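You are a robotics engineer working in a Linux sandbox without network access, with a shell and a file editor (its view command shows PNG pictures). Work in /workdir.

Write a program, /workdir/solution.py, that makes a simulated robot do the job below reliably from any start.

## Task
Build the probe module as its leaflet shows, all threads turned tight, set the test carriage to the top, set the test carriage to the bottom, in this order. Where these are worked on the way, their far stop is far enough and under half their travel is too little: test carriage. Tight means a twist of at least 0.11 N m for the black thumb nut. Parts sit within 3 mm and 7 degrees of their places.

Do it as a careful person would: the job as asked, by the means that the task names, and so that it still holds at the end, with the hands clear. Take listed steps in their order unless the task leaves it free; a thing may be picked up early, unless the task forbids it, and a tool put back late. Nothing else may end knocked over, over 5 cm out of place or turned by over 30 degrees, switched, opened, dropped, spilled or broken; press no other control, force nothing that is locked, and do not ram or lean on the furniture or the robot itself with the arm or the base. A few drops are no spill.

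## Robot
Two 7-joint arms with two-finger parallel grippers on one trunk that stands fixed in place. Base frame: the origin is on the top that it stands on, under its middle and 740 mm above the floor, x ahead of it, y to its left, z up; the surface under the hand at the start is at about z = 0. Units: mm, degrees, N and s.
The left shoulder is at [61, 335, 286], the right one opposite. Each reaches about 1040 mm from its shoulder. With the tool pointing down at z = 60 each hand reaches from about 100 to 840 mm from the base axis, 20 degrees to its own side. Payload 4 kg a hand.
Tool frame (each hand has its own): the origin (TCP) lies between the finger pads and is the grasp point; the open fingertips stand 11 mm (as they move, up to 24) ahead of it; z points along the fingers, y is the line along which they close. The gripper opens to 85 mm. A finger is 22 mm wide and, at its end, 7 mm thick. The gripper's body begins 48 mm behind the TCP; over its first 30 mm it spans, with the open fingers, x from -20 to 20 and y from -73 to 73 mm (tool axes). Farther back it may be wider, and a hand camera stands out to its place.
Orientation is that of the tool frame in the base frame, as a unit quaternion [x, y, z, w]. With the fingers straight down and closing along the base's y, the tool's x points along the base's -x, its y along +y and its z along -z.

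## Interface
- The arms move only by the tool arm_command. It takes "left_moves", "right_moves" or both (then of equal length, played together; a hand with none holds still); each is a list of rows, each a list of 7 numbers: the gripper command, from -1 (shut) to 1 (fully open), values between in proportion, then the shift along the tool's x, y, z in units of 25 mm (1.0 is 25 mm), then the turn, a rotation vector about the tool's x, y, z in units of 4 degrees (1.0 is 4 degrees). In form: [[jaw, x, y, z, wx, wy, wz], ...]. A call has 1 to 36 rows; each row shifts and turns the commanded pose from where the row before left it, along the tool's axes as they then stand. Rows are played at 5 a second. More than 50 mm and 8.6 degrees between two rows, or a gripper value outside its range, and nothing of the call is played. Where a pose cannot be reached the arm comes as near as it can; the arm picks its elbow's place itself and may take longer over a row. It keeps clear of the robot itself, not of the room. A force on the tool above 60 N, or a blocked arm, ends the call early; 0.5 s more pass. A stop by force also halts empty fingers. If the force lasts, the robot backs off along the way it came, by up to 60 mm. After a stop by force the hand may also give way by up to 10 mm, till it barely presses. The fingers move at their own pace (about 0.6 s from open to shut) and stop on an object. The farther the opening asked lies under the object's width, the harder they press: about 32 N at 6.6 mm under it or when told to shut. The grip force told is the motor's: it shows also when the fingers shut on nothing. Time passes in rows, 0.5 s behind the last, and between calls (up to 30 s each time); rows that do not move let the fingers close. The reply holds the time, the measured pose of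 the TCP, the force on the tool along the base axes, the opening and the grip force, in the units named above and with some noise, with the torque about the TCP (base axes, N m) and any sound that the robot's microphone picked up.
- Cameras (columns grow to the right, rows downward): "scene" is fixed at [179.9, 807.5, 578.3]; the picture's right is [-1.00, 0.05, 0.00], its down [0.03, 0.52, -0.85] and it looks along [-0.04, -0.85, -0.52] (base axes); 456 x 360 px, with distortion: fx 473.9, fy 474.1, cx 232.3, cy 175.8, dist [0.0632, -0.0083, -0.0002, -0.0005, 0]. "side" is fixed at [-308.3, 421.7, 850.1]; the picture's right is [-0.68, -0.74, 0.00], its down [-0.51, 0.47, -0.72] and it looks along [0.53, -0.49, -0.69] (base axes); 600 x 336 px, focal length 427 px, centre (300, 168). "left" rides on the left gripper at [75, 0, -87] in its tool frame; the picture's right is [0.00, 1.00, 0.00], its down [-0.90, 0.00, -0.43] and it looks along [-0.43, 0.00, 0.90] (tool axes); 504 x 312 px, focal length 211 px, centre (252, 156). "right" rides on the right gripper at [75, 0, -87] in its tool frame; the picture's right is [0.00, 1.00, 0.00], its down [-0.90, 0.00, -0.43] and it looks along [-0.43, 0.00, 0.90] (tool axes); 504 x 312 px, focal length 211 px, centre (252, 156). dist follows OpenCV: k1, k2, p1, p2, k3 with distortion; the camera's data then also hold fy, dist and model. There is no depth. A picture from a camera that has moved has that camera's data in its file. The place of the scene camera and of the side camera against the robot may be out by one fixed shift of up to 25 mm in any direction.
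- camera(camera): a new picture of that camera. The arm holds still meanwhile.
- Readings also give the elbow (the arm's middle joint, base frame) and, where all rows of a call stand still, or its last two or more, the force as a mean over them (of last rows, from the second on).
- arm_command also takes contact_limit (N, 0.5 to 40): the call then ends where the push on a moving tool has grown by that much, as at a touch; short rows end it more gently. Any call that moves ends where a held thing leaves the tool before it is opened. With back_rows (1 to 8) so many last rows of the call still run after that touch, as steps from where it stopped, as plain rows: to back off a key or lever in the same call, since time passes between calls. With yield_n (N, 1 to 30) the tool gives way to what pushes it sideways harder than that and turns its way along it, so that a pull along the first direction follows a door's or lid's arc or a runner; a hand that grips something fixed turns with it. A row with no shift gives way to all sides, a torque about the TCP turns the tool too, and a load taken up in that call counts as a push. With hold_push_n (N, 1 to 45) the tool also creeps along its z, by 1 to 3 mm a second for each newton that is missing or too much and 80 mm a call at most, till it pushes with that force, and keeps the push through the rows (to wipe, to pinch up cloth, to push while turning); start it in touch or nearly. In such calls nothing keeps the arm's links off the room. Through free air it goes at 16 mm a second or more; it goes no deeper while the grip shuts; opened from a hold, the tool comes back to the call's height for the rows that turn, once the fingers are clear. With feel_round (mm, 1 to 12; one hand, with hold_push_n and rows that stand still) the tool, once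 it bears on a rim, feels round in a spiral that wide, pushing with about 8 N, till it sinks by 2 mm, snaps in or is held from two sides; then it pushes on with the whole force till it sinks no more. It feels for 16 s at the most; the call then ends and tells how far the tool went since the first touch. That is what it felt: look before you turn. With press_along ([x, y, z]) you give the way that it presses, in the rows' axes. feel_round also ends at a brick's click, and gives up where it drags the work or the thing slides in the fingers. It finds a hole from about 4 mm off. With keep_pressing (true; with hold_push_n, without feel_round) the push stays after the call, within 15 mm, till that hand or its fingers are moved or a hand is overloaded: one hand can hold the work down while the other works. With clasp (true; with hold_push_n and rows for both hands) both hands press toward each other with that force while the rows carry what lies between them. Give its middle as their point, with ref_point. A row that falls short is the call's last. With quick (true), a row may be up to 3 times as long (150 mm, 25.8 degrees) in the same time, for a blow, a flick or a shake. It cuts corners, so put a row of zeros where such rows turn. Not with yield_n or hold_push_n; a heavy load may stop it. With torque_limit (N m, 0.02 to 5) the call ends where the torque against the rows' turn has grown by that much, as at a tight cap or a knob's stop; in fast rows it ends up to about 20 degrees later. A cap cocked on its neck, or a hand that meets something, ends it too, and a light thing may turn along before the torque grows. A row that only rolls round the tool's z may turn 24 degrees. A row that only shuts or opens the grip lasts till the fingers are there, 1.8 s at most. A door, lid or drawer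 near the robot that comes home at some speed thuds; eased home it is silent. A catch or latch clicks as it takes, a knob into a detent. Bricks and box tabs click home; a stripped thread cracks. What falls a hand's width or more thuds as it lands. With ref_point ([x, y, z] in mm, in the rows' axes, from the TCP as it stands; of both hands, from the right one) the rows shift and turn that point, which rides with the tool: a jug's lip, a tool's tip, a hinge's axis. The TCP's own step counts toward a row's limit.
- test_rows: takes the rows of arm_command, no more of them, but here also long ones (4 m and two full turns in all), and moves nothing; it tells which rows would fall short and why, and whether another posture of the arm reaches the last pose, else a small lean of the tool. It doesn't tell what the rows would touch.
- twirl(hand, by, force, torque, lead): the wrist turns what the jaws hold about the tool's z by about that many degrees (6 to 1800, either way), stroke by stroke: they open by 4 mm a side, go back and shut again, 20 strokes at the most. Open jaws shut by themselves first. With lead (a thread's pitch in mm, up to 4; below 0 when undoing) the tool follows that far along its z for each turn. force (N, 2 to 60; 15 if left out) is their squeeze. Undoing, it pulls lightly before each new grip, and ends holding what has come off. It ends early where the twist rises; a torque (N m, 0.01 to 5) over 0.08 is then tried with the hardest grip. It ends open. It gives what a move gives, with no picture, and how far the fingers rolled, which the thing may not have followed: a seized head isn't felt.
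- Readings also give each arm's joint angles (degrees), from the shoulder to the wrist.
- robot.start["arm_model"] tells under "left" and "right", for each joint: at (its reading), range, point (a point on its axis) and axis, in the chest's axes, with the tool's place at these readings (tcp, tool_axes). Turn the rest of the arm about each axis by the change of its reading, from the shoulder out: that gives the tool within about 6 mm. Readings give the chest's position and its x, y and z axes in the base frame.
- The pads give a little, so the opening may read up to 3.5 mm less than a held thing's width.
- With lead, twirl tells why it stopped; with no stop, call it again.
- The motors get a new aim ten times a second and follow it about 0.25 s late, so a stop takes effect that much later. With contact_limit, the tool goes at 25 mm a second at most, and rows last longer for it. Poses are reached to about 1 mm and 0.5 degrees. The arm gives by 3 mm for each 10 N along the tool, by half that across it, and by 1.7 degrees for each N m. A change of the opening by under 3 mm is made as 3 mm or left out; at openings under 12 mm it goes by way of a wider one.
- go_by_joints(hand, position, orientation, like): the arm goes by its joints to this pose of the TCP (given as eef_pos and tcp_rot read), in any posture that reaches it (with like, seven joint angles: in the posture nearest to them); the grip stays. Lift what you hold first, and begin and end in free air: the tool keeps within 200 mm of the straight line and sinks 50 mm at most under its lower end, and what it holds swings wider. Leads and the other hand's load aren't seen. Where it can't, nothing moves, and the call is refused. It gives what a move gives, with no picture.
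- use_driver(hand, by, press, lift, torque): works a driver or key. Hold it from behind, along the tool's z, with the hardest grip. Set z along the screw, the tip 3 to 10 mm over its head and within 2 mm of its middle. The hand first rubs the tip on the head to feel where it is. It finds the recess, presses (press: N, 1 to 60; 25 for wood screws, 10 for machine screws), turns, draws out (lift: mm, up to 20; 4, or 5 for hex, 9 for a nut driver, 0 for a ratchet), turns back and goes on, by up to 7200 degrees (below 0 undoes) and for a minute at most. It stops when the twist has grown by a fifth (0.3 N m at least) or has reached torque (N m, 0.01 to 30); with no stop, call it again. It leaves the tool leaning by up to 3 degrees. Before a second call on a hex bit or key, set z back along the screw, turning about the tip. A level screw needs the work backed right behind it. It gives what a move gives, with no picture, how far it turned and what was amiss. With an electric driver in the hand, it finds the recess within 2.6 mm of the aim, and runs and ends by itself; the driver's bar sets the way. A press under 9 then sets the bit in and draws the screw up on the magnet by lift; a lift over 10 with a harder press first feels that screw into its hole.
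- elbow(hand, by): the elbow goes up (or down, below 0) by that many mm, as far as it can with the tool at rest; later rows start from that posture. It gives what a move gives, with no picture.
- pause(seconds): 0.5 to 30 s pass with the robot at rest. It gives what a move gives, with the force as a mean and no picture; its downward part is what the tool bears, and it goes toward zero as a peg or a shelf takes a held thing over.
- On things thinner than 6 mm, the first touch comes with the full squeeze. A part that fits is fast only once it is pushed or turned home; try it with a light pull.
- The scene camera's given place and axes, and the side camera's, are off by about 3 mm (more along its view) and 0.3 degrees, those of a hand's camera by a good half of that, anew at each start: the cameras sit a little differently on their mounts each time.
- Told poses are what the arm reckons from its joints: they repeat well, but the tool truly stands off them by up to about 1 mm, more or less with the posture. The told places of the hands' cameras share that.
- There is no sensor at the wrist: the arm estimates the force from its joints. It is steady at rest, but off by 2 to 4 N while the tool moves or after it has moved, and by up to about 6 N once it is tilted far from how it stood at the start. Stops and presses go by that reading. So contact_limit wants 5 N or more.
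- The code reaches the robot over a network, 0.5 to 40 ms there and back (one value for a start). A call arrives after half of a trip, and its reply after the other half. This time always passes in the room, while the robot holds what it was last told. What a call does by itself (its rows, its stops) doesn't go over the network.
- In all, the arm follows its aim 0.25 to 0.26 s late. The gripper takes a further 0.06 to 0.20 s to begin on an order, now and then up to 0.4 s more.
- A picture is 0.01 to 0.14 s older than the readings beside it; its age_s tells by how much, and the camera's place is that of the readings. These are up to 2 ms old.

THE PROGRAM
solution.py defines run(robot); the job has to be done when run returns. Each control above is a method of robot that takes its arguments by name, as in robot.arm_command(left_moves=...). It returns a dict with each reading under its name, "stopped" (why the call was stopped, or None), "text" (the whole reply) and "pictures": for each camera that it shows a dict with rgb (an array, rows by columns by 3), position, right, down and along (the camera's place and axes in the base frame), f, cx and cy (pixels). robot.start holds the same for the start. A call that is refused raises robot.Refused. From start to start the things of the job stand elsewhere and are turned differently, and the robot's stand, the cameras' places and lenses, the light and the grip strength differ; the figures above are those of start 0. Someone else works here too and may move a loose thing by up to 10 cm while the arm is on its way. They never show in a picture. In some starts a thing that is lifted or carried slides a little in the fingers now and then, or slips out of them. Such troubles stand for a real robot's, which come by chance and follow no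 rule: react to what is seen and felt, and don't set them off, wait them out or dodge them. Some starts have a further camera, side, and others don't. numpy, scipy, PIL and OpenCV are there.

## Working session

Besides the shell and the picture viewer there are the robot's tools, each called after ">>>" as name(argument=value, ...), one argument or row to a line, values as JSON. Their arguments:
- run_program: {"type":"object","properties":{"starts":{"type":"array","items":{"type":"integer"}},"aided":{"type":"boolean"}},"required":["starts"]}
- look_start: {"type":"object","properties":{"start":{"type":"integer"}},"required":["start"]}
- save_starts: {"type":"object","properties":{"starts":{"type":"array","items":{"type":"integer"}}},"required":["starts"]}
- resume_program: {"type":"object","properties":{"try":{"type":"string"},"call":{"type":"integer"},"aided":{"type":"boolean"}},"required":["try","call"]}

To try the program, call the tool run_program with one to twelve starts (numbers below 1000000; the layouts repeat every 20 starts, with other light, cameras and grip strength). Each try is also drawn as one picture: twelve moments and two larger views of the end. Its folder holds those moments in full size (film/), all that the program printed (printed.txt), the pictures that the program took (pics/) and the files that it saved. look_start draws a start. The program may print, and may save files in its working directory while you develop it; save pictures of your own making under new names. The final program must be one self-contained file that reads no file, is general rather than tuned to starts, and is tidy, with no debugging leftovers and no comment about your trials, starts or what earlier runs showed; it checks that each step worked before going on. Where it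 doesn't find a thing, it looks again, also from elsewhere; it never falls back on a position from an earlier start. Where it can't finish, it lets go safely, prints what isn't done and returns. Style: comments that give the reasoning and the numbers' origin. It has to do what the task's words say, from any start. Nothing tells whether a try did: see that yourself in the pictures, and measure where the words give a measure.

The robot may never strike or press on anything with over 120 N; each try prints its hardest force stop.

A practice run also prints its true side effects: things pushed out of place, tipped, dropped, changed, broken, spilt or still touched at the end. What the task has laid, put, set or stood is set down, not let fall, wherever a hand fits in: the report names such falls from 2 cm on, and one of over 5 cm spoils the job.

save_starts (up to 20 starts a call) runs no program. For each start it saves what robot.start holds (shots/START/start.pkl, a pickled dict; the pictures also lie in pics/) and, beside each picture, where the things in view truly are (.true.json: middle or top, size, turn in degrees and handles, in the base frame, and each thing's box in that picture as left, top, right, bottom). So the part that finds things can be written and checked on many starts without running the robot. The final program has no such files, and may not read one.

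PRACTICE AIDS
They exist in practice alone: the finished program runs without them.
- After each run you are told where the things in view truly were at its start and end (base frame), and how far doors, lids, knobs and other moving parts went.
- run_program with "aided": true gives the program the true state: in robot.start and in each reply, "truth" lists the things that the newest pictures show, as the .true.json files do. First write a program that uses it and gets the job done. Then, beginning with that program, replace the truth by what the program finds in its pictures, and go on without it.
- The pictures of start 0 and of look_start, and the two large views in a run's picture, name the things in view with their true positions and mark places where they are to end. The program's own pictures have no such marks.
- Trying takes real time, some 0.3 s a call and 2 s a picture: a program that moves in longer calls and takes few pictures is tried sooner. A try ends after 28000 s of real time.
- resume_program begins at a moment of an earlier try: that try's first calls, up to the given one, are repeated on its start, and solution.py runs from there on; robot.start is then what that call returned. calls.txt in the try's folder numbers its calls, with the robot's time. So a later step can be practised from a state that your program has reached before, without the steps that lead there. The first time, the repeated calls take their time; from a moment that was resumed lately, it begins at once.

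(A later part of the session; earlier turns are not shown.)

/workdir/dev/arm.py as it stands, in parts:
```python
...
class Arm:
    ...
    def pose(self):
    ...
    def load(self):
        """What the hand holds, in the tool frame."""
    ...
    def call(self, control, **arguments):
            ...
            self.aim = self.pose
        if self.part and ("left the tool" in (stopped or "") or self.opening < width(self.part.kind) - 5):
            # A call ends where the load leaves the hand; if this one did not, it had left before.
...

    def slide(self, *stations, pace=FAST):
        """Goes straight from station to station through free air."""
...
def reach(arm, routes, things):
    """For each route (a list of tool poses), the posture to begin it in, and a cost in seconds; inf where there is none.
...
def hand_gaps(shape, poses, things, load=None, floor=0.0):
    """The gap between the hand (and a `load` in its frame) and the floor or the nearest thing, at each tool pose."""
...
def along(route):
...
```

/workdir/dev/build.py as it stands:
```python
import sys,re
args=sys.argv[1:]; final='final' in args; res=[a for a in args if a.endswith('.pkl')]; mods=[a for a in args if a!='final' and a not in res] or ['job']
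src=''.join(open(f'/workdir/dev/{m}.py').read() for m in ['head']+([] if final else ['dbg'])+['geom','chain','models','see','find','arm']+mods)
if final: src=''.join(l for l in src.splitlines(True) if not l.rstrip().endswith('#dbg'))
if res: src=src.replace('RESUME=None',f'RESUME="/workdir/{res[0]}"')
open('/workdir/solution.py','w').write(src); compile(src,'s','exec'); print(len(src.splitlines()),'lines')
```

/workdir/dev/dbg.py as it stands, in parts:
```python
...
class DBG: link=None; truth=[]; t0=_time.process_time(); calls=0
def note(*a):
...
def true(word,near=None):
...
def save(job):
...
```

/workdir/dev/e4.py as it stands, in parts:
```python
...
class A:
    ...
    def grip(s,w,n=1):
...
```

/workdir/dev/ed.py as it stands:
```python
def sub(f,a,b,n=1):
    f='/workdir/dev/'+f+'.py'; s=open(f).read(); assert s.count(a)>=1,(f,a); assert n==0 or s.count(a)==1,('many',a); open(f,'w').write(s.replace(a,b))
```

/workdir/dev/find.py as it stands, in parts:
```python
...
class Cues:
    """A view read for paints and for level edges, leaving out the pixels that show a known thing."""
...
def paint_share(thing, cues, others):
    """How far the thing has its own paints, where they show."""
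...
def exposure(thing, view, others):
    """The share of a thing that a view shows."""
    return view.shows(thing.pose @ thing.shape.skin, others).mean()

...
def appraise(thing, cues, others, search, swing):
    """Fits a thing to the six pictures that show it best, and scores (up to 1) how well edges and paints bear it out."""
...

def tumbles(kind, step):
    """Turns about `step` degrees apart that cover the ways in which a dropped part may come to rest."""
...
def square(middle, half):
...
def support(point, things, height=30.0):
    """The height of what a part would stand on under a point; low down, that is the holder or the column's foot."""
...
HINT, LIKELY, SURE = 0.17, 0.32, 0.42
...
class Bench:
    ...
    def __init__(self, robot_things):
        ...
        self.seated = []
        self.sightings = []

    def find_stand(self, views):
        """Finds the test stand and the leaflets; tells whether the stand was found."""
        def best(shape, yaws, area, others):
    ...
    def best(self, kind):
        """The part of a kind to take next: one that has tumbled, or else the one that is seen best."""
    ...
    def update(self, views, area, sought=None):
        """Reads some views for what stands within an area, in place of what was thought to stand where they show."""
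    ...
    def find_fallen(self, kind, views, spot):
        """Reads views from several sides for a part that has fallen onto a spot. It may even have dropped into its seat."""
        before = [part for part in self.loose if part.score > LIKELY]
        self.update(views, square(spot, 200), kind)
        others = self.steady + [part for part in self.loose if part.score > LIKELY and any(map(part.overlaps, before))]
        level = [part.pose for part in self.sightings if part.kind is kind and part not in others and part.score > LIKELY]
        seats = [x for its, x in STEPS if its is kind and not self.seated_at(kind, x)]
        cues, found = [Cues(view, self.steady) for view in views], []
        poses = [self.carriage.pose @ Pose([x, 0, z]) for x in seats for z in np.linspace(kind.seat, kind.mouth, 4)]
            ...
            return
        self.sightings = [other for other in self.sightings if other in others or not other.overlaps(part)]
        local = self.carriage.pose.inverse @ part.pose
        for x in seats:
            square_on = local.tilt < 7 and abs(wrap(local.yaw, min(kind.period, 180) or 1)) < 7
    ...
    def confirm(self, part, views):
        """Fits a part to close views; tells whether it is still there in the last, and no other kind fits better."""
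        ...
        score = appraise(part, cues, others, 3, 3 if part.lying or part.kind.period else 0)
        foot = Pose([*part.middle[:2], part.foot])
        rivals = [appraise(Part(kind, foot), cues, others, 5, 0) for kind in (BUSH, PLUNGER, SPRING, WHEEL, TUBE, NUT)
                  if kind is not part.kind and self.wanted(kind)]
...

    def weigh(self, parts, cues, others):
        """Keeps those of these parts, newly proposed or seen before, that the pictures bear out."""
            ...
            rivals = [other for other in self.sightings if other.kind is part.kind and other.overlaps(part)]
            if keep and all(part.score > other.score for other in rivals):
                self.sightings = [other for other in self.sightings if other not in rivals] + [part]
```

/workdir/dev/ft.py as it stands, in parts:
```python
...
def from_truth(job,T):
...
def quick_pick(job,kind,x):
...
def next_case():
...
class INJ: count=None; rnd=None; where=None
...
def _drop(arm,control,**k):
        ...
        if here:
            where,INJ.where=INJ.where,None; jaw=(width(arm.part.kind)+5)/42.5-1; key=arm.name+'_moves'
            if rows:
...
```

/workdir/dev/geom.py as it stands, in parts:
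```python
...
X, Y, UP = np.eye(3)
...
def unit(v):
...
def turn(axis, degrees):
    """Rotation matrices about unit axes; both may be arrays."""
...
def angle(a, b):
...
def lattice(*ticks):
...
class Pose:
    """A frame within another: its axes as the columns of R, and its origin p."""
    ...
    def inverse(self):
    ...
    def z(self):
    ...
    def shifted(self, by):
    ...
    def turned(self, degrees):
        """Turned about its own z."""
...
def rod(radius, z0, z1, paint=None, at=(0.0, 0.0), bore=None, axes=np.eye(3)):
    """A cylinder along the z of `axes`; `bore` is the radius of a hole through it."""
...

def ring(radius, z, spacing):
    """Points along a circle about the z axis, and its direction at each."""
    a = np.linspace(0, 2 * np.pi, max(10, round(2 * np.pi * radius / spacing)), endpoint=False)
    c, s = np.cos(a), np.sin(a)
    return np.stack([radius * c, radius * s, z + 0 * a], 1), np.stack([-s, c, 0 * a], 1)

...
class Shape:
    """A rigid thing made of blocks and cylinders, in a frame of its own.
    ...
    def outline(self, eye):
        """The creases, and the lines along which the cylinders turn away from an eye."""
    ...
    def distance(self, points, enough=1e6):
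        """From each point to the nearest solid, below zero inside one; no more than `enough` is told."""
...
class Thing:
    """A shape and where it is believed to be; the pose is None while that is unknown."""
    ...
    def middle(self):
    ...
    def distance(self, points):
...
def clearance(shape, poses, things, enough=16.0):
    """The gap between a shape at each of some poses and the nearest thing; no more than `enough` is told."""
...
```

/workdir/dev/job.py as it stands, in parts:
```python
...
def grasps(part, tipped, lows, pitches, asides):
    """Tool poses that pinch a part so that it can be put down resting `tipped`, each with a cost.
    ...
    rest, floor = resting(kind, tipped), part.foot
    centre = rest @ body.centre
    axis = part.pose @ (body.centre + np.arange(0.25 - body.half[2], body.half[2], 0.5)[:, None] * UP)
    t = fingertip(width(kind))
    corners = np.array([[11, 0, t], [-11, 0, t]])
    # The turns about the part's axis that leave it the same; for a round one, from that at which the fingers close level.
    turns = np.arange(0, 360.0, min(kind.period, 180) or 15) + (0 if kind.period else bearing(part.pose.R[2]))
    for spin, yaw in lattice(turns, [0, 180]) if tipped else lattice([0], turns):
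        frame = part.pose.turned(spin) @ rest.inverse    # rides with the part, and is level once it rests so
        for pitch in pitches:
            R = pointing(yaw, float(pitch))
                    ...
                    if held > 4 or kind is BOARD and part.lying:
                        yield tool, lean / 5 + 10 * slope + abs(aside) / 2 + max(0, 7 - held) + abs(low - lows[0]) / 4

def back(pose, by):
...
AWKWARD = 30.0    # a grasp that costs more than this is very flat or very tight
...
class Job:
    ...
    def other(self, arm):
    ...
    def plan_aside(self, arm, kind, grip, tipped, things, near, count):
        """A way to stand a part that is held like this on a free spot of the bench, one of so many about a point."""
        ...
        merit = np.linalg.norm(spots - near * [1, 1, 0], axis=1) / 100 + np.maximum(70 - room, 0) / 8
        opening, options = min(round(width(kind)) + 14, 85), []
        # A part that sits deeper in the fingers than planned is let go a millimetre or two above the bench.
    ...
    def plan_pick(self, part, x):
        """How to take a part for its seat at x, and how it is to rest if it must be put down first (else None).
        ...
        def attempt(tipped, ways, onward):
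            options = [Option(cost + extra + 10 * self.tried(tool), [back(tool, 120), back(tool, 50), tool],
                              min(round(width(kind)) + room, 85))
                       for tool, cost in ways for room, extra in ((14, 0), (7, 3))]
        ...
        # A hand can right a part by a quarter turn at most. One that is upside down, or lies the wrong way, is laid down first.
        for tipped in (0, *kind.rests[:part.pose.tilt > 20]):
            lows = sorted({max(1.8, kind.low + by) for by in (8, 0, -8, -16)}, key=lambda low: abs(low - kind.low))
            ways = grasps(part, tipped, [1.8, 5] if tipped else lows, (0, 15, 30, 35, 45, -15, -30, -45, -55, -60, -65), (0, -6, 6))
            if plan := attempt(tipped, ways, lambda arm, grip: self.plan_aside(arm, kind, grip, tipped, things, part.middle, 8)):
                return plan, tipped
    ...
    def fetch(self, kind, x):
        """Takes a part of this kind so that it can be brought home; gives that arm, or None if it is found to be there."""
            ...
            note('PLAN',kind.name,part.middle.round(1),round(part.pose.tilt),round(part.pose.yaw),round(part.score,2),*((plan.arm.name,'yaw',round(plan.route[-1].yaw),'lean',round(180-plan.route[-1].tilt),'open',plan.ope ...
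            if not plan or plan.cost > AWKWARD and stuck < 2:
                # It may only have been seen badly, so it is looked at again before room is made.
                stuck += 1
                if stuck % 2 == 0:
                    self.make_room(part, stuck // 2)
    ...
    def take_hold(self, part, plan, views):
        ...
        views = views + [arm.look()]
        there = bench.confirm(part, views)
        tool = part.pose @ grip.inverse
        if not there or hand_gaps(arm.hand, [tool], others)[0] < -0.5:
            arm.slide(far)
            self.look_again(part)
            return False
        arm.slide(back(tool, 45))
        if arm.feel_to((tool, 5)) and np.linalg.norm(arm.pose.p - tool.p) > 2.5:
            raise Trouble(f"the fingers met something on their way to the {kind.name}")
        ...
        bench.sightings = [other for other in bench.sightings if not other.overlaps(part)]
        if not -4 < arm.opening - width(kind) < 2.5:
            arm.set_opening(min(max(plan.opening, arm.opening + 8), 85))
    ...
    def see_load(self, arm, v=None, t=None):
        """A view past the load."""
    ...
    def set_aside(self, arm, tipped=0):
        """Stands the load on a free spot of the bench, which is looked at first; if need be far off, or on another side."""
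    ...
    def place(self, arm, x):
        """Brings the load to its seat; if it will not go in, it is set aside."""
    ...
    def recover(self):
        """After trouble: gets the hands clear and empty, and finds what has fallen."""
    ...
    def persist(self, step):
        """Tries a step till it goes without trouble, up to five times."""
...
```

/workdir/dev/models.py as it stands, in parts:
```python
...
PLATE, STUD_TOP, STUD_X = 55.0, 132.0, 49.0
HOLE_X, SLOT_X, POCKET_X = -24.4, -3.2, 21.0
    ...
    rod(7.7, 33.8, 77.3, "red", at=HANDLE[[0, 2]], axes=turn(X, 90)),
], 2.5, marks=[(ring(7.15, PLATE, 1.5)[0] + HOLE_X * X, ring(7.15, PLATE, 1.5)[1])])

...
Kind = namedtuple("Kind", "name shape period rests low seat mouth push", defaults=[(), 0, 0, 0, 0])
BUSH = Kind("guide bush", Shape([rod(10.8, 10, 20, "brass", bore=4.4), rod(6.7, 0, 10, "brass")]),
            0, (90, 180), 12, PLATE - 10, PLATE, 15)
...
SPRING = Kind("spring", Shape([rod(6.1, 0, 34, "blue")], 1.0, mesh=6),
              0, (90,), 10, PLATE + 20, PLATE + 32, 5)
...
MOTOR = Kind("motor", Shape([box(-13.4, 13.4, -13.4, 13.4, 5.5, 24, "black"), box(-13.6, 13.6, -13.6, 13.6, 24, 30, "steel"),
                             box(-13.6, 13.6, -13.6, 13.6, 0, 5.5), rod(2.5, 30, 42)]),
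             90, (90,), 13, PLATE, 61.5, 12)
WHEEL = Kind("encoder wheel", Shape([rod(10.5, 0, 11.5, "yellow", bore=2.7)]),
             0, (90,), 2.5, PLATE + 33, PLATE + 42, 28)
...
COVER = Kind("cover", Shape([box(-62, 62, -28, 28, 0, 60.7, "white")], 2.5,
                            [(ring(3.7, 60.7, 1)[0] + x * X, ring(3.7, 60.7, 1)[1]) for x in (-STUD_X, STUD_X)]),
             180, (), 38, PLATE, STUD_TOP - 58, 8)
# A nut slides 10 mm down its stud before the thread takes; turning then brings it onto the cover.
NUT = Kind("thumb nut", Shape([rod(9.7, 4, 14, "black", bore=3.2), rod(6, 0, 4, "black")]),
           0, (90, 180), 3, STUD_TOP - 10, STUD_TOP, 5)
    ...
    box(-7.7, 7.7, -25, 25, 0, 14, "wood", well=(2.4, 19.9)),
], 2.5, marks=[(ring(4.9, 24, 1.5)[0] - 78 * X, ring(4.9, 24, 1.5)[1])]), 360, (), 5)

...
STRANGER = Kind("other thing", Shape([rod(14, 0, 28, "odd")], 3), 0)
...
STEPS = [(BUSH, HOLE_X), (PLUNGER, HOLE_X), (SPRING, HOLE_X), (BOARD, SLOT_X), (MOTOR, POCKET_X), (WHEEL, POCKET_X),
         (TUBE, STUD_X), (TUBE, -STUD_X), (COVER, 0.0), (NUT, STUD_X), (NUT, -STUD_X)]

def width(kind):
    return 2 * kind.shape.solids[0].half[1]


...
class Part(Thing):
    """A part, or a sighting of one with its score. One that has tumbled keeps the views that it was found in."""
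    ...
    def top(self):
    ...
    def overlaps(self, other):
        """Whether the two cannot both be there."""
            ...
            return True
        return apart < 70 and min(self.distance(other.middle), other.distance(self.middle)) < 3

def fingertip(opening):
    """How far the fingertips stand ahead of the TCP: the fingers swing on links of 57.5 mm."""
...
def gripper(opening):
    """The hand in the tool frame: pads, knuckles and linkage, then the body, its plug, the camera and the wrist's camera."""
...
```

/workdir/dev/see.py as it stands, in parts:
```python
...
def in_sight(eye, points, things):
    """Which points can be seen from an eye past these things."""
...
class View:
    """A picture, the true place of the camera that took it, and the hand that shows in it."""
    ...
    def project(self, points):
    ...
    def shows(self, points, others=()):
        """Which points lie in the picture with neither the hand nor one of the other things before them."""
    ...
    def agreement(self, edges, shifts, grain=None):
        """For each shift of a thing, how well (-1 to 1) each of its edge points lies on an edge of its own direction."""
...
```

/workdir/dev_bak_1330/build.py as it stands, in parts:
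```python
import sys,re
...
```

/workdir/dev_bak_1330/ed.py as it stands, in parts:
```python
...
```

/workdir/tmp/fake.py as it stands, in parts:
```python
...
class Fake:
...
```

```bash
cd /workdir && cat > /tmp/e.py <<'E'
from ed import sub
sub('models','''WHEEL = Kind("encoder wheel"''','''# From nearby, a boss and four screws show on the motor's top.
MOTOR_IN_DETAIL = Shape(MOTOR.shape.solids, marks=[ring(7.5, 30, 1.5)] + [
    ring(1.7, 30, 1.5, at) for at in lattice([-10.3, 10.3], [-10.3, 10.3])])
WHEEL = Kind("encoder wheel"''')
sub('geom','''def ring(radius, z, spacing):
    """Points along a circle about the z axis, and its direction at each."""''','''def ring(radius, z, spacing, at=(0.0, 0.0)):
    """Points along a level circle, and its direction at each."""''')
sub('geom','np.stack([radius * c, radius * s, z + 0 * a], 1)','np.stack([at[0] + radius * c, at[1] + radius * s, z + 0 * a], 1)')
sub('models','marks=[(ring(7.15, PLATE, 1.5)[0] + HOLE_X * X, ring(7.15, PLATE, 1.5)[1])])','marks=[ring(7.15, PLATE, 1.5, (HOLE_X, 0))])')
sub('models','''2.5,
                            [(ring(3.7, 60.7, 1)[0] + x * X, ring(3.7, 60.7, 1)[1]) for x in (-STUD_X, STUD_X)]),''','''2.5, [ring(3.7, 60.7, 1, (x, 0)) for x in (-STUD_X, STUD_X)]),''')
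sub('models','marks=[(ring(4.9, 24, 1.5)[0] - 78 * X, ring(4.9, 24, 1.5)[1])])','marks=[ring(4.9, 24, 1.5, (-78, 0))])')
sub('models','''def width(kind):
    return 2 * kind.shape.solids[0].half[1]
''','''def width(kind, grip=None):
    """How far apart the pads are on a part. `grip` is its pose in the tool frame; it may be held by its ends."""
    if grip and abs(grip.z[1]) > 0.9:
        return np.ptp(kind.shape.skin[:, 2])
    return 2 * kind.shape.solids[0].half[1]
''')
sub('find','''def tumbles(kind, step):''','''def evidence(part, views, others):
    """How much some views speak for a part's lying this way round. What would be hidden counts neither for it nor against."""
    total = 0.0
    for view in views:
        if part.kind is WHEEL:
            # Its top has 18 slots. They make the lightness ripple by 4 % or more, if seen squarely and from nearby.
            points, line = part.pose @ ring(8.2, 11.5, 0.4)[0], view.camera.p - part.top
            if angle(part.pose.z, line) < 65 and view.shows(points, others).all():
                light = sample(view.rgb, view.project(points)[None], cv2.INTER_CUBIC)[0].sum(1)
                ripple = 2 * np.abs(np.fft.rfft(light / light.sum())[17:20]).max()
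                note('   ripple',round(ripple,3),round(angle(part.pose.z, line)),round(np.linalg.norm(line)))  #dbg
                total += 1 if ripple > 0.025 else -float(angle(part.pose.z, line) < 45 and np.linalg.norm(line) < 200)
        else:
            edges = view.outline(Thing(MOTOR_IN_DETAIL, part.pose) if part.kind is MOTOR else part, others)
            # An edge that is not there agrees by up to 0.15 by chance.
            total += (view.agreement(edges, np.zeros((1, 3))) - 0.15).sum() if len(edges.points) else 0
    return total


def turn_if_reversed(part, cues, others):
    """Some parts look much the same end for end. Turns one round if the pictures bear that out better, and tells so."""
    if part.kind not in (BUSH, MOTOR, WHEEL, NUT):
        return False
    rival = Part(part.kind, part.pose @ Pose(2 * part.shape.centre[0], turn(X, 180)))
    if not part.askew:
        rival.pose = rival.pose.shifted((part.foot - rival.foot) * UP)
    appraise(rival, cues, others, 1.6, 0)
    views = [picture.view for picture in cues]
    note('  ends',round(evidence(part, views, others)),round(evidence(rival, views, others)))  #dbg
    reversed_ = evidence(rival, views, others) > evidence(part, views, others)
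    if reversed_:
        part.pose = rival.pose
    return reversed_


def tumbles(kind, step):''')
sub('find','''        self.sightings = []

    def find_stand''','''        self.sightings = []
        self.dropped = []    # the kinds of which one has fallen, and so may lie any way round

    def find_stand''')
sub('find','''        before = [part for part in self.loose if part.score > LIKELY]
        self.update(views, square(spot, 200), kind)
        others = self.steady + [part for part in self.loose if part.score > LIKELY and any(map(part.overlaps, before))]
''','''        before = [part for part in self.loose if part.score > LIKELY]
        self.update(views, square(spot, 200), kind)
        self.dropped.append(kind)
        others = self.steady + [part for part in self.loose if part.score > LIKELY
                                and any(other.kind is part.kind and other.overlaps(part) for other in before)]
''')
sub('find','''            return
        self.sightings = [other for other in self.sightings if other in others or not other.overlaps(part)]
''','''            return
        turn_if_reversed(part, cues, others)
        self.sightings = [other for other in self.sightings if other in others or not other.overlaps(part)]
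''')
sub('find','''            if keep and all(part.score > other.score for other in rivals):''','''            # Which way round a fallen part lies is settled by closer looks than this.
            lead = [1.25 if part.kind in self.dropped and part.pose.z @ other.pose.z < -0.5 else 1 for other in rivals]
            if keep and all(part.score > factor * other.score for factor, other in zip(lead, rivals)):''')
sub('find','''        foot = Pose([*part.middle[:2], part.foot])
''','''        if score > 0.25 and (part.askew or part.kind in self.dropped):
            turn_if_reversed(part, cues, others)
        foot = Pose([*part.middle[:2], part.foot])
''')
sub('job','''        there = bench.confirm(part, views)
        tool = part.pose @ grip.inverse
        if not there or hand_gaps(arm.hand, [tool], others)[0] < -0.5:
''','''        there = bench.confirm(part, views)
        tool = part.pose @ grip.inverse
        if there and np.trace(tool.R.T @ near.R) < 0:
            # It lies the other way round than was thought.
            arm.slide(far)
            return False
        if not there or hand_gaps(arm.hand, [tool], others)[0] < -0.5:
''')
sub('job','''    centre = rest @ body.centre
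    axis = part.pose @ (body.centre + np.arange(0.25 - body.half[2], body.half[2], 0.5)[:, None] * UP)
    t = fingertip(width(kind))
    corners = np.array([[11, 0, t], [-11, 0, t]])
''','''    axis = part.pose @ (body.centre + np.arange(0.25 - body.half[2], body.half[2], 0.5)[:, None] * UP)
''')
sub('job','''    for spin, yaw in lattice(turns, [0, 180]) if tipped else lattice([0], turns):
        frame = part.pose.turned(spin) @ rest.inverse    # rides with the part, and is level once it rests so
''','''    # One that lies may also be taken by its ends, if there is no room beside it; a spring would give.
    yaws = [0, 180, 90, 270] if part.lying and tipped % 180 and kind is not SPRING else [0, 180]
    for spin, yaw in lattice(turns, yaws) if tipped else lattice([0], turns):
        frame = part.pose.turned(spin) @ rest.inverse    # rides with the part, and is level once it rests so
        by_ends = bool(tipped and yaw % 180)
        centre = rest @ (part.shape.middle if by_ends else body.centre)
        t = fingertip(width(kind, Pose(R=turn(X, 90.0 * by_ends))))
        corners = np.array([[11, 0, t], [-11, 0, t]])
''')
sub('job','''yield tool, lean / 5 + 10 * slope + abs(aside) / 2 + max(0, 7 - held) + abs(low - lows[0]) / 4''','''yield tool, lean / 5 + 10 * slope + abs(aside) / 2 + max(0, 7 - held) + abs(low - lows[0]) / 4 + 8 * by_ends''')
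sub('job','opening, options = min(round(width(kind)) + 14, 85), []','opening, options = min(round(width(kind, grip)) + 14, 85), []')
sub('job','min(round(width(kind)) + room, 85))','min(round(width(kind, tool.inverse @ part.pose)) + room, 85))')
sub('job','if not -4 < arm.opening - width(kind) < 2.5:','if not -4 < arm.opening - width(kind, grip) < 2.5:')
sub('arm','self.opening < width(self.part.kind) - 5','self.opening < width(self.part.kind, self.grip) - 5')
sub('ft','jaw=(width(arm.part.kind)+5)','jaw=(width(arm.part.kind,arm.grip)+5)')
E
cd dev && PYTHONPATH=. python /tmp/e.py && cd .. && python dev/build.py && cat > tmp/t94.py <<'E'
# find + plan on all saved falls
import sys,time,glob,pickle
args=sys.argv[1:]; sys.argv=sys.argv[:1]
from plans import *
KINDS={k.name:k for k in (S.BUSH,S.PLUNGER,S.SPRING,S.BOARD,S.MOTOR,S.WHEEL,S.TUBE,S.COVER,S.NUT,S.HOLDER)}
def loadall(pat):
    for f in sorted(glob.glob(f'/workdir/runs/{pat}/falls.pkl')):
        with open(f,'rb') as h:
            while True:
                try: d=pickle.load(h)
                except EOFError: break
                d['run']=f.split('/')[-2]; yield d
def make(d):
    F,job,b=setup(int(d['run'].split('start')[1])%20)
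    b.seated=[S.Part(KINDS[k],S.Pose(p,R),.8) for k,p,R in d['seated']]; b.sightings=[S.Part(KINDS[k],S.Pose(p,R),.8) for k,p,R in d['loose']]
    V=[S.View(v['picture'],S.Pose(*v['camera']),[S.Thing(S.gripper(60),S.Pose(*v['tool']))]) for v in d['views']]
    return F,job,b,V
S.true=lambda *a:[]
if __name__=='__main__':
    D=list(loadall(args[0])); sel=eval(args[1]) if len(args)>1 else range(len(D))
    for i in sel:
        if i>=len(D): break
        d=D[i]; F,job,b,V=make(d); k=KINDS[d['kind']]
        T=[t for t in d['truth'] if not any(np.linalg.norm(p.middle-t['centre'])<4 for p in b.seated+b.sightings)]; t=T[0] if T else None
        t0=time.process_time(); spot=np.array([*d['at'][:2],S.support(d['at'],b.steady,200)+10]); n=len(b.seated); b.find_fallen(k,V,spot); t1=time.process_time()
        p=b.best(k); msg=f"{i} {d['run'][-7:]} {k.name} true {b.stand.inverse@np.array(t['centre']) if t else None} {t['tilt'] if t else ''}"
        if len(b.seated)>n: print(msg,'SEATED',flush=True); continue
        if not p or t and np.linalg.norm(p.middle-t['centre'])>30: print(msg,'not found',flush=True); continue
        plan,tipped=job.plan_pick(p,[x for kk,x in S.STEPS if kk is k][0])
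        print(msg,'found',b.stand.inverse@p.middle,round(p.pose.tilt),'%.2f'%p.score,'|',show(plan,tipped),'%.0f+%.0fs'%(t1-t0,time.process_time()-t1),flush=True)
        pickle.dump((p.pose.p,p.pose.R),open(f'/workdir/tmp/fall_{d["run"]}_{i}.pkl','wb'))
E
cd tmp && export OMP_NUM_THREADS=1 OPENBLAS_NUM_THREADS=1 && (timeout 560 python t94.py '035*' 'range(0,60,2)' > o1.txt 2>&1 & timeout 560 python t94.py '035*' 'range(1,60,2)' > o2.txt 2>&1; wait; sort -n o1.txt o2.txt)
```

```text
2413 lines
                   ~~~~^^^
                   ~~~~^^^
    D=list(loadall(args[0])); sel=eval(args[1]) if len(args)>1 else range(len(D))
    D=list(loadall(args[0])); sel=eval(args[1]) if len(args)>1 else range(len(D))
  File "/workdir/tmp/t94.py", line 20, in <module>
  File "/workdir/tmp/t94.py", line 20, in <module>
IndexError: list index out of range
IndexError: list index out of range
Traceback (most recent call last):
Traceback (most recent call last):
```

```bash
cd /workdir/tmp && sed -i 's/^args=sys.argv\[1:\]; sys.argv=sys.argv\[:1\]/ARGS=sys.argv[1:]; sys.argv=sys.argv[:1]/; s/args\[/ARGS[/g; s/len(args)/len(ARGS)/' t94.py && export OMP_NUM_THREADS=1 OPENBLAS_NUM_THREADS=1 && (timeout 560 python t94.py '035*' 'range(0,60,2)' > o1.txt 2>&1 & timeout 560 python t94.py '035*' 'range(1,60,2)' > o2.txt 2>&1; wait; sort -n o1.txt o2.txt)
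```

```text
0 start24 guide bush true [20. -3. 65.] 180 found [19.4 -2.6 64.3] 179 0.76 | NONE 10+0s
1 start24 plunger true [-24.   0.  49.] 0 found [-24.    0.1  48.2] 2 0.74 | NONE 15+4s
2 start24 spring true [22.  0. 92.] 0 not found
3 start24 sensor board true [13. 83.  2.] 90 found [12.9 82.3  2.4] 90 0.80 | right yaw -44 lean 15 open 50 cost 19.0 tipped 90 71+2s
4 start26 plunger true [ 1.  3. 69.] 69 found [ 1.6  1.9 68.6] 69 0.62 | left yaw -6 lean 4 open 32 cost 18.4 tipped 0 15+2s
5 start26 spring true [-28.  -8.   6.] 90 found [-31.  -19.3  17. ] 0 0.28 | right yaw -74 lean 65 open 26 cost 47.0 tipped 0 11+6s
6 start26 sensor board true None  found [ 137.5 -182.5    2.3] 90 0.75 | NONE 69+2s
7 start26 motor true [-26.  64.  20.] 90 found [-26.3  63.8  19.5] 93 0.77 | left yaw 36 lean 42 open 41 cost 32.4 tipped 90 49+1s
8 start27 spacer tube true [-37.  -1. 126.] 16 found [-38.8   0.2 126.4] 14 0.62 | right yaw -171 lean 1 open 29 cost 11.4 tipped None 38+9s
9 start27 spacer tube true [-49.   0.  84.] 0 not found
10 start27 cover true [ 35.  -1. 104.] 8 found [ 35.4  -0.6 103.5] 8 0.90 | left yaw -2 lean 8 open 70 cost 8.4 tipped None 133+1s
11 start27 thumb nut true [-24.  -2. 133.] 8 not found
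12 start28 spacer tube true [ 2.  3. 94.] 21 found [ 3.5  3.7 93.4] 23 0.62 | right yaw -4 lean 7 open 29 cost 12.1 tipped None 40+11s
13 start28 cover true [ 19.  -2. 102.] 9 found [ 19.6  -2.2 101.5] 9 0.62 | left yaw 0 lean 8 open 70 cost 8.7 tipped None 134+1s
14 start28 thumb nut true [-37.   4. 131.] 10 found [-36.4   4.1 129.7] 7 0.89 | left yaw -1 lean 7 open 33 cost 8.9 tipped None 13+4s
15 start28 thumb nut true [-37.   4. 131.] 10 found [-36.8  -8.2 128.1] 4 0.62 | right yaw -10 lean 4 open 33 cost 7.9 tipped None 12+2s
```

```bash
cd /workdir/tmp && export OMP_NUM_THREADS=1 OPENBLAS_NUM_THREADS=1 && cat > t95.py <<'E'
from t94 import *
import cv2,lib
D=list(loadall('035*')); ims=[]
d=D[6]; F,job,b,V=make(d); p=S.Part(S.BOARD,S.Pose(*pickle.load(open('fall_035_start26_6.pkl','rb'))),.7)
print([(q.kind.name,round(float(S.clearance(p.shape,[p.pose],[q],80)[0]))) for q in b.loose if q.distance(p.middle)<90], [round(float(q.distance(p.middle))) for q in b.steady])
ims+=[lib.overlay(v,[p],crop=S.Thing(S.Shape([S.rod(70,-5,5)],10),S.Pose(p.middle)),size=300) for v in V]
d=D[9]; F,job,b,V=make(d); print([(q.kind.name,(b.stand.inverse@q.middle).round()) for q in b.seated+b.sightings]); print(d['truth'])
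p=S.Part(S.TUBE,b.stand@S.Pose([-49,0,55])); cues=[S.Cues(v,b.steady) for v in V]; print(S.appraise(p,cues,b.steady,1.6,.1),S.match(p,V,b.steady),S.evenness(p,V,b.steady),S.paint_share(p,cues,b.steady), S.clearance(p.shape,[p.pose],b.steady))
ims+=[lib.overlay(v,[p],crop=p,size=300) for v in V]
lib.sheet(ims,4)
E
python t95.py
```

```text
[] [387, 564, 339, 122, 251, 23, 123, 239]
[('guide bush', array([-24.,   0.,  55.])), ('plunger', array([-24.,  -0.,  59.])), ('spring', array([-24.,   0.,  92.])), ('sensor board', array([-3.,  0., 75.])), ('motor', array([21.,  0., 76.])), ('encoder wheel', array([21.,  0., 94.])), ('cover', array([-162., -238.,   30.])), ('thumb nut', array([ -17., -175.,    7.])), ('thumb nut', array([ -58., -138.,    7.])), ('holder', array([ -0., 101.,  12.]))]
[{'name': 'spacer tube', 'centre': [296.0, 55.0, 84.0], 'size': [15.0, 15.0, 58.0], 'yaw': 104.0, 'tilt': 0, 'foot_top_z': [55.0, 113.0]}]
0.21196503729349647 [0.51] 0.8704745270887375 1.0 [-1.25]
```

View /workdir/tmp/a.png

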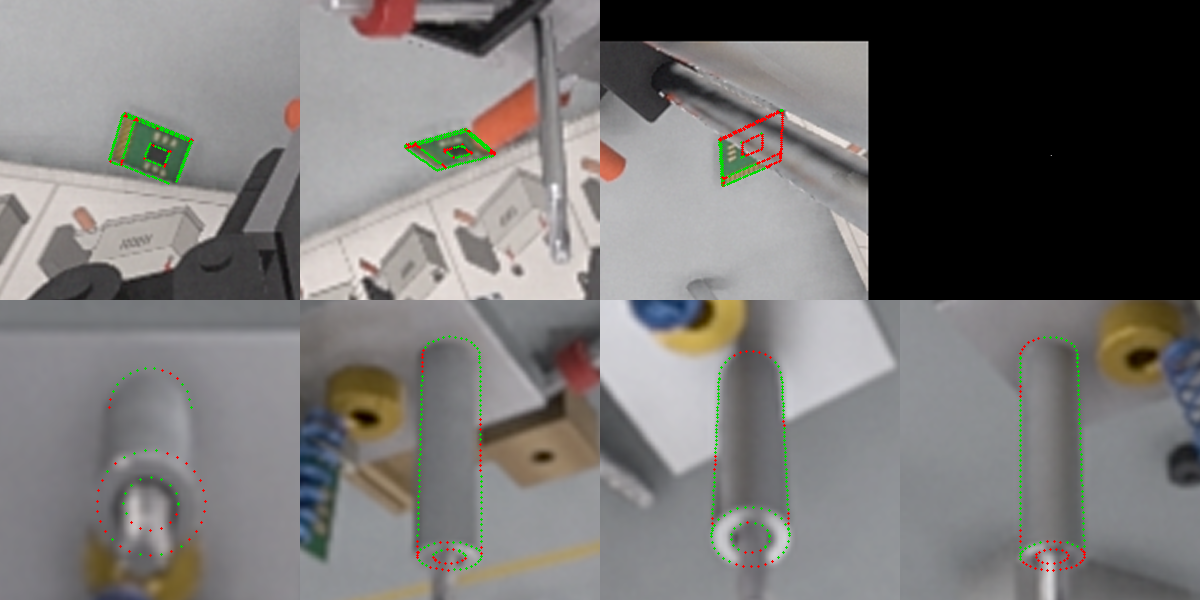

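```bash
cd /workdir && cat > /tmp/e.py <<'E'
from ed import sub
sub('find','''    """The share of a thing that a view shows."""
    return view.shows(thing.pose @ thing.shape.skin, others).mean()''','''    """The share of a thing that a view shows; what it touches does not hide it."""
    points = thing.pose @ thing.shape.skin
    return view.shows(points + 2 * unit(view.camera.p - points), others).mean()''')
E
cd dev && PYTHONPATH=. python /tmp/e.py && cd .. && python dev/build.py && cd tmp && export OMP_NUM_THREADS=1 OPENBLAS_NUM_THREADS=1 && cat > t95.py <<'E'
from t94 import *
D=list(loadall('035*')); ims=[]
d=D[6]; F,job,b,V=make(d); p=S.Part(S.BOARD,S.Pose(*pickle.load(open('fall_035_start26_6.pkl','rb'))),.7); b.sightings.append(p)
things=b.things(p)
for tool,cost in S.grasps(p,90,[1.8,5],(0,15,30,-15,-30),(0,-6,6)):
    g=tool.inverse@p.pose; w=round(S.width(p.kind,g)); 
    for room in (14,7):
        gap=S.hand_gaps(S.gripper(w+room),[tool],things)[0]
        if gap>.8:
            route=[S.back(tool,120),S.back(tool,50),tool]; skin=p.pose@p.shape.skin
            print(round(tool.yaw),round(180-tool.tilt),w,room,round(gap,1),S.clearance(S.gripper(w+room),S.along(route),things).min().round(1),[S.reach(a,[route],things)[1].round(1) for a in job.arms],max(S.in_sight(t@job.arms[0].mount.p,skin,things).mean() for t in route[:2]), bool(job.plan_aside(job.arms[1],p.kind,g,90,things,p.middle,8)))
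E
python t95.py | head -20
```

```text
2414 lines
63 30 36 7 1.9 1.9 [array([inf]), array([7.5])] 0.9926470588235294 True
-117 30 36 7 1.9 1.9 [array([inf]), array([5.4])] 0.9926470588235294 True
153 15 40 14 4.0 5.7 [array([4.5]), array([5.4])] 0.9926470588235294 True
153 15 40 7 2.8 5.7 [array([4.5]), array([5.4])] 0.9926470588235294 True
153 15 40 14 4.0 10.6 [array([4.5]), array([5.4])] 0.9926470588235294 True
153 15 40 7 2.8 10.6 [array([4.5]), array([5.4])] 0.9926470588235294 True
153 15 40 14 7.2 7.3 [array([4.5]), array([5.4])] 0.9926470588235294 True
153 15 40 7 6.0 7.3 [array([4.5]), array([5.4])] 0.9926470588235294 True
153 15 40 14 2.3 2.3 [array([4.5]), array([5.3])] 0.9926470588235294 True
153 15 40 7 2.3 2.3 [array([4.5]), array([5.3])] 0.9926470588235294 True
153 15 40 14 7.1 12.2 [array([4.5]), array([5.4])] 0.9926470588235294 True
153 15 40 7 5.9 12.2 [array([4.5]), array([5.4])] 0.9926470588235294 True
153 30 40 14 3.8 7.6 [array([5.3]), array([7.6])] 0.9926470588235294 True
153 30 40 7 2.7 7.4 [array([5.3]), array([7.6])] 0.9926470588235294 True
153 30 40 14 2.7 2.7 [array([5.2]), array([7.5])] 0.9926470588235294 True
153 30 40 7 2.5 2.5 [array([5.2]), array([7.5])] 0.9926470588235294 True
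153 30 40 14 3.8 12.5 [array([5.3]), array([7.7])] 0.9926470588235294 True
153 30 40 7 2.7 12.4 [array([5.3]), array([7.7])] 0.9926470588235294 True
153 30 40 14 7.0 9.2 [array([5.3]), array([7.5])] 0.9926470588235294 True
153 30 40 7 5.9 9.0 [array([5.3]), array([7.5])] 0.9926470588235294 True
```

```bash
cd /workdir/tmp && export OMP_NUM_THREADS=1 OPENBLAS_NUM_THREADS=1 && cat > t95.py <<'E'
from t94 import *
D=list(loadall('035*')); ims=[]
d=D[6]; F,job,b,V=make(d); p=S.Part(S.BOARD,S.Pose(*pickle.load(open('fall_035_start26_6.pkl','rb'))),.7); b.sightings.append(p)
print(show(*job.plan_pick(p,S.SLOT_X)))
F,job,b,V=make(d); spot=np.array([*d['at'][:2],65.]); b.update(V,S.square(spot,200),S.BOARD)
print([(q.kind.name,(b.stand.inverse@q.middle).round(),round(q.score,2)) for q in b.loose])
E
python t95.py | head -20
```

```text
right yaw -27 lean 0 open 54 cost 27.5 tipped 90
[('spacer tube', array([  38., -273.,   29.]), 0.8), ('cover', array([ -56., -319.,   30.]), 0.8), ('thumb nut', array([-220., -146.,    7.]), 0.8), ('encoder wheel', array([-18., -63.,   6.]), np.float64(0.77)), ('thumb nut', array([  -7., -144.,    7.]), np.float64(0.74)), ('holder', array([-34.,  80.,  12.]), 0.74), ('motor', array([ -56., -147.,   21.]), 0.74), ('spacer tube', array([-103.,  -68.,   29.]), 0.74), ('spring', array([-27.,  -8.,   6.]), np.float64(0.43)), ('sensor board', array([ 137., -182.,    2.]), np.float64(0.43)), ('other thing', array([ 127., -164.,   14.]), 0.17)]
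```

```bash
cd /workdir && cat dev/dbg.py tmp/cases.py dev/build.py; grep -h "left the tool\|TROUBLE" runs/02[5-9]_*/log.txt runs/03[0-4]_*/log.txt | cut -c1-170 | head -30
```

```text
import time as _time
np.set_printoptions(precision=2,suppress=True,linewidth=200)
class DBG: link=None; truth=[]; t0=_time.process_time(); calls=0
def note(*a):
    with open('log.txt','a') as f: print(f"[{DBG.link.readings['time'] if DBG.link else 0:6.1f} {_time.process_time()-DBG.t0:4.0f} #{DBG.calls}]",*a,file=f)
def true(word,near=None):
    T=[t for t in DBG.truth if word.split()[-1] in t['name'] and t.get('centre') is not None]
    if near is not None: T=sorted(T,key=lambda t:np.linalg.norm(np.subtract(t['centre'],near)))[:1]
    return [(t['centre'],t.get('tilt'),t.get('yaw'),t.get('now')) for t in T]
def brief(r): return ' | '.join(l for l in r['text'].splitlines() if not l.startswith(('left_','right_','chest','time','left joint','right joint')))[:260]
class Spy:
    def __init__(s,robot): s.robot=robot; s.start=robot.start; s.Refused=robot.Refused
    def __getattr__(s,name):
        def f(**k):
            try: r=getattr(s.robot,name)(**k)
            except s.Refused as e: note('  REFUSED',name,e); raise
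            DBG.calls+=1
            if DBG.calls>MAX_CALLS or DBG.calls>DBG.step+230: raise SystemExit('practice: too many calls')
            if name=='camera': T=r.get('truth',[]); DBG.truth=T['things'] if isinstance(T,dict) else T
            elif brief(r) not in('','taken'): note('   >',name,brief(r))
            return r
        return f
import pickle as _pickle
RESUME=None
TRACE_NUT=False; MAX_TROUBLES=3; MAX_CALLS=1000; DBG.troubles=0
DBG.job=None; DBG.step=1e9
def keep(name,d):
    with open(name+'.pkl','ab') as f: _pickle.dump(d,f)
def _named():
    G=globals(); N={k:v for k,v in G.items() if isinstance(v,(Shape,Kind,type)) and k not in('Rotation','cached_property')}
    N.update({k+'.shape':v.shape for k,v in G.items() if isinstance(v,Kind)}); N['link']=DBG.link; return N
def save(job):
    left=len(job.to_build); job.__dict__.pop("survey",None)
    ids={id(v):k for k,v in _named().items()}
    class P(_pickle.Pickler):
        def persistent_id(s,o): return ids.get(id(o))
    try:
        with open(f'state_{DBG.calls}.pkl','wb') as f: P(f,0).dump((job.__dict__,left,DBG.calls))
    except Exception as e: note('nosave',e)
    note('STEP',left); DBG.step=DBG.calls
def restore(robot):
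    if not RESUME: return None
    DBG.link=Link(Spy(robot)); N=_named()
    class U(_pickle.Unpickler):
        def persistent_load(s,k): return N[k]
    DBG.job,left,DBG.calls=U(open(RESUME,'rb')).load()
    return DBG.job,left
import sys,json,os,shutil
shutil.rmtree('/workdir/tmp/cases',ignore_errors=True); os.makedirs('/workdir/tmp/cases')
W=dict(l='lift',t='travel',b='beside',d='descent',n=None)
for i,a in enumerate(sys.argv[1:]):
    k,w=a.split(':'); json.dump(dict(first=int(k),drops=[W[c] for c in w]),open(f'/workdir/tmp/cases/{i:02d}.json','w'))
import sys,re
args=sys.argv[1:]; final='final' in args; res=[a for a in args if a.endswith('.pkl')]; mods=[a for a in args if a!='final' and a not in res] or ['job']
src=''.join(open(f'/workdir/dev/{m}.py').read() for m in ['head']+([] if final else ['dbg'])+['geom','chain','models','see','find','arm']+mods)
if final: src=''.join(l for l in src.splitlines(True) if not l.rstrip().endswith('#dbg'))
if res: src=src.replace('RESUME=None',f'RESUME="/workdir/{res[0]}"')
open('/workdir/solution.py','w').write(src); compile(src,'s','exec'); print(len(src.splitlines()),'lines')
[ 588.9  160 #304] TROUBLE the plunger could not be taken
[1406.5  358 #806] TROUBLE the plunger could not be taken
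[ 298.9   45 #170] TROUBLE the holder cannot be moved
[ 301.7   45 #174] TROUBLE the holder cannot be moved
[ 304.4   45 #178] TROUBLE the holder cannot be moved
[ 307.2   45 #182] TROUBLE the holder cannot be moved
[ 921.9  129 #533] TROUBLE the thumb nut could not be taken
[ 598.1  110 #318] TROUBLE the carriage did not go where it should
[ 652.7  116 #362] TROUBLE the carriage did not go where it should
[ 395.6   53 #223] TROUBLE there is no free spot for the encoder wheel
[ 397.1   53 #224] TROUBLE there is no free spot for the encoder wheel
[ 398.0   54 #225] TROUBLE there is no free spot for the encoder wheel
[ 399.1   54 #226] TROUBLE there is no free spot for the encoder wheel
[ 400.1   54 #227] TROUBLE there is no free spot for the encoder wheel
[ 468.8   77 #273] TROUBLE the carriage did not go where it should
[ 138.7   46 #56]    > arm_command stopped in row 9 (right hand): the held thing left the tool; the commanded pose is now the measured one
[ 140.7   46 #56] TROUBLE the guide bush slipped out of the fingers
[ 273.6   69 #129] TROUBLE the right arm was stopped: stopped (right hand): the force on the tool passed its limit at 85 N (the readings are from after the stop); the com
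[ 369.6   88 #183] TROUBLE the right arm was stopped: stopped (right hand): the arm was blocked (forearm on something outside); the commanded pose is now the measured one
[  28.3    0 #13]    > arm_command heard: thud | stopped in row 8 (left hand): the held thing left the tool; the commanded pose is now the measured one
[ 105.8    1 #63]    > arm_command heard: thud | stopped in row 4 (left hand): the held thing left the tool; the commanded pose is now the measured one
[  44.2    1 #27]    > arm_command stopped in row 6 (left hand): the held thing left the tool; the commanded pose is now the measured one
[  92.3    1 #51]    > arm_command heard: thud | stopped in row 8 (left hand): the held thing left the tool; the commanded pose is now the measured one
[  94.2    1 #51]   DROPPED at [ -0.2  -0.1 186.6] 94.2 heard: thud | stopped in row 8 (left hand): the held thing left the tool; the commanded pose is now the measured o
[ 260.4    2 #133]    > arm_command stopped in row 7 (right hand): the held thing left the tool; the commanded pose is now the measured one
[ 261.9    2 #133]   DROPPED at [-0.4 -0.2 40.5] 261.9 stopped in row 7 (right hand): the held thing left the tool; the commanded pose is now the measured one
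```

```bash
cd /workdir && cat > /tmp/e.py <<'E'
from ed import sub
sub('find','''    def weigh(self, parts, cues, others):''','''    def weigh(self, parts, cues, others):''')
sub('models','''        return apart < 70 and min(''','''        if apart < 70 and STRANGER in (self.kind, other.kind) and (self.lying or other.lying):
            return clearance(self.shape, [self.pose], [other])[0] < 0
        return apart < 70 and min(''')
sub('job','''        for tipped in (0, *kind.rests[:part.pose.tilt > 20]):
            lows = sorted({max(1.8, kind.low + by) for by in (8, 0, -8, -16)}, key=lambda low: abs(low - kind.low))
            ways = grasps(part, tipped, [1.8, 5] if tipped else lows, (0, 15, 30, 35, 45, -15, -30, -45, -55, -60, -65), (0, -6, 6))
''','''        for tipped in (0, *kind.rests[:(part.pose.tilt > 20) + part.aloft]):
            lows = sorted({max(1.8, kind.low + by) for by in (8, 0, -8, -16)}, key=lambda low: abs(low - kind.low))
            lows = [1.8, 5, 8][:2 + part.aloft] if tipped else lows
            ways = grasps(part, tipped, lows, (0, 15, 30, 35, 45, -15, -30, -45, -55, -60, -65), (0, -6, 6))
''')
sub('job','''            if not plan or plan.cost > AWKWARD and stuck < 2:
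                # It may only have been seen badly, so it is looked at again before room is made.
                stuck += 1
''','''            if not plan and stuck > 7:
                break
            if not plan or plan.cost > AWKWARD and stuck < 2:
                # It may only have been seen badly, so it is looked at again before room is made.
                stuck += 1
''')
sub('dbg',"if DBG.calls>MAX_CALLS or DBG.calls>DBG.step+230: raise SystemExit('practice: too many calls')","if DBG.calls>MAX_CALLS or DBG.calls>DBG.step+MAX_STEP: raise SystemExit('practice: too many calls')")
sub('dbg',"MAX_CALLS=1000;","MAX_CALLS=1200; MAX_STEP=300;")
E
cd dev && PYTHONPATH=. python /tmp/e.py && cat > e15.py <<'E'

MAX_TROUBLES=99; MAX_STEP=170
def run(robot):
    import os; INJ.rnd=rnd=np.random.default_rng(int.from_bytes(os.urandom(4),'little')); case=next_case(); note('CASE',case)
    job=INJ.job=Job(robot); b=job.bench; from_truth(job,robot.start['truth'])
    for i,where in zip(case['steps'],case['drops']):
        kind,x=STEPS[i]; save(job); job.tries.clear(); INJ.where=None
        try:
            arm=quick_pick(job,kind,x) if where!='lift' else None
            INJ.where=where; INJ.v=rnd.normal(0,.3,2).tolist()
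            def step():
                global arm_
                arm_=job.fetch(kind,x)
                if INJ.where: job.place(arm_,x)
            try: job.place(arm,x) if arm else step()
            except Dropped as e: job.fallen.append(e.part); job.recover()
            job.persist(step)
            job.see_load(arm_) if arm_ else None
            note('DONE',kind.name,true(kind.name,(arm_.pose@arm_.grip).p) if arm_ else 'seated')
            if arm_: job.set_aside(arm_)
        except (Trouble,SystemExit) as e:
            note('FAILED',kind.name,e); DBG.step=DBG.calls; job.fallen.clear()
            try: job.recover()
            except Trouble as e: note('FAILED again',e); return
        if DBG.calls>case.get('calls',520): return
E
cd .. && cat > tmp/cases2.py <<'E'
import sys,json,os,shutil
shutil.rmtree('/workdir/tmp/cases',ignore_errors=True); os.makedirs('/workdir/tmp/cases')
W=dict(l='lift',t='travel',b='beside',d='descent',n=None)
for i,a in enumerate(sys.argv[1:]):
    a=a.split(','); json.dump(dict(steps=[int(s[:-1]) for s in a],drops=[W[s[-1]] for s in a]),open(f'/workdir/tmp/cases/{i:02d}.json','w'))
E
python tmp/cases2.py 5t,0t,1t,2t,5l 3t,6t,9t,5t,8t && python dev/build.py job ft e15
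```

```text
2511 lines
```

>>> run_program(
  starts=[29,30],
  aided=true,
)

```text
start 29: the program ran to its end; ended at 935 s after 468 calls; force stops 0; side effects: none; picture: runs/037_start29/film.png
truly, at the start (base frame, mm): brass guide bush middle [308.0, -257.0, 10.0], turned 102.0 degrees; red probe plunger middle [280.0, 101.0, 28.0], turned 70.0 degrees; blue coil spring middle [200.0, 122.0, 17.0], turned -152.0 degrees; green sensor board middle [346.0, 176.0, 20.0], turned -88.0 degrees; small square motor middle [95.0, 144.0, 21.0], turned 65.0 degrees; spacer tube middle [242.0, 29.0, 29.0], turned 5.0 degrees; spacer tube middle [346.0, 11.0, 29.0], turned -25.0 degrees; white module cover middle [382.0, -107.0, 30.0], turned -37.0 degrees; yellow encoder wheel middle [300.0, -310.0, 6.0], turned 108.0 degrees; black thumb nut middle [427.0, -243.0, 7.0], turned 174.0 degrees; black thumb nut middle [172.0, -132.0, 7.0], turned 85.0 degrees; test carriage middle [415.0, 53.0, 63.0], slid to 0.0 (shut 0.0, open 150.0); probe module leaflet middle [601.0, -197.0, 133.0], turned -97.0 degrees; wooden parts holder middle [302.0, 174.0, 12.0], turned -88.0 degrees; yellow fuse module middle [335.0, 355.0, 14.0], turned -90.0 degrees; purple motor driver middle [405.0, 355.0, 13.0], turned -90.0 degrees
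truly, at the end (base frame, mm): 
truly, parts that move: test carriage slides from 0 (shut) to 150 (open) mm: 0 at the start, 0 to 0 on the way, 0 at the end

start 30: the program crashed; ended at 127 s after 79 calls; force stops 0; side effects: none; picture: runs/037_start30/film.png
truly, at the start (base frame, mm): brass guide bush middle [462.0, 151.0, 10.0], turned -166.0 degrees; red probe plunger middle [214.0, 277.0, 28.0], turned -95.0 degrees; blue coil spring middle [201.0, 78.0, 17.0], turned 51.0 degrees; green sensor board middle [396.0, 179.0, 20.0], turned -98.0 degrees; small square motor middle [319.0, -117.0, 21.0], turned -122.0 degrees; spacer tube middle [364.0, -199.0, 29.0], turned 146.0 degrees; spacer tube middle [336.0, -61.0, 29.0], turned 146.0 degrees; white module cover middle [127.0, -148.0, 30.0], turned 60.0 degrees; yellow encoder wheel middle [304.0, 118.0, 6.0], turned -125.0 degrees; black thumb nut middle [465.0, -62.0, 7.0], turned -174.0 degrees; black thumb nut middle [285.0, -243.0, 7.0], turned -43.0 degrees; test carriage middle [415.0, 53.0, 63.0], slid to 0.0 (shut 0.0, open 150.0); probe module leaflet middle [630.0, -221.0, 133.0], turned -90.0 degrees; wooden parts holder middle [353.0, 185.0, 12.0], turned -98.0 degrees; purple motor driver middle [405.0, 355.0, 13.0], turned -90.0 degrees; yellow fuse module middle [335.0, 355.0, 14.0], turned -90.0 degrees
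truly, at the end (base frame, mm): brass guide bush middle [401.0, 104.0, 10.0], turned -179.0 degrees; red probe plunger middle [214.0, 277.0, 28.0], turned -95.0 degrees; blue coil spring middle [201.0, 78.0, 17.0], turned 51.0 degrees; green sensor board middle [394.0, 179.0, 20.0], turned -98.0 degrees; small square motor middle [319.0, -117.0, 21.0], turned -122.0 degrees; spacer tube middle [364.0, -199.0, 29.0], turned 146.0 degrees; spacer tube middle [336.0, -61.0, 29.0], turned 146.0 degrees; white module cover middle [127.0, -148.0, 30.0], turned 60.0 degrees; yellow encoder wheel middle [185.0, 175.0, 6.0], turned -79.0 degrees; black thumb nut middle [465.0, -62.0, 7.0], turned -174.0 degrees; black thumb nut middle [285.0, -243.0, 7.0], turned -43.0 degrees; test carriage middle [415.0, 53.0, 63.0], slid to 0.0 (shut 0.0, open 150.0); wooden parts holder middle [353.0, 185.0, 12.0], turned -98.0 degrees; purple motor driver middle [405.0, 355.0, 13.0], turned -90.0 degrees; yellow fuse module middle [335.0, 355.0, 14.0], turned -90.0 degrees; white safety link middle [265.0, 355.0, 14.0], turned -90.0 degrees
truly, parts that move: test carriage slides from 0 (shut) to 150 (open) mm: 0 at the start, 0 to 0 on the way, 0 at the end
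Traceback (most recent call last):
  File "solution.py", line 2503, in run
    job.persist(step)
    ~~~~~~~~~~~^^^^^^
  File "solution.py", line 2378, in persist
    return step()
  File "solution.py", line 2499, in step
    arm_=job.fetch(kind,x)
  File "solution.py", line 1859, in fetch
    plan, tipped = self.plan_pick(part, x)
                   ~~~~~~~~~~~~~~^^^^^^^^^
  File "solution.py", line 1842, in plan_pick
    for tipped in (0, *kind.rests[:(part.pose.tilt > 20) + part.aloft]):
                       ~~~~~~~~~~^^^^^^^^^^^^^^^^^^^^^^^^^^^^^^^^^^^^^
TypeError: slice indices must be integers or None or have an __index__ method
```

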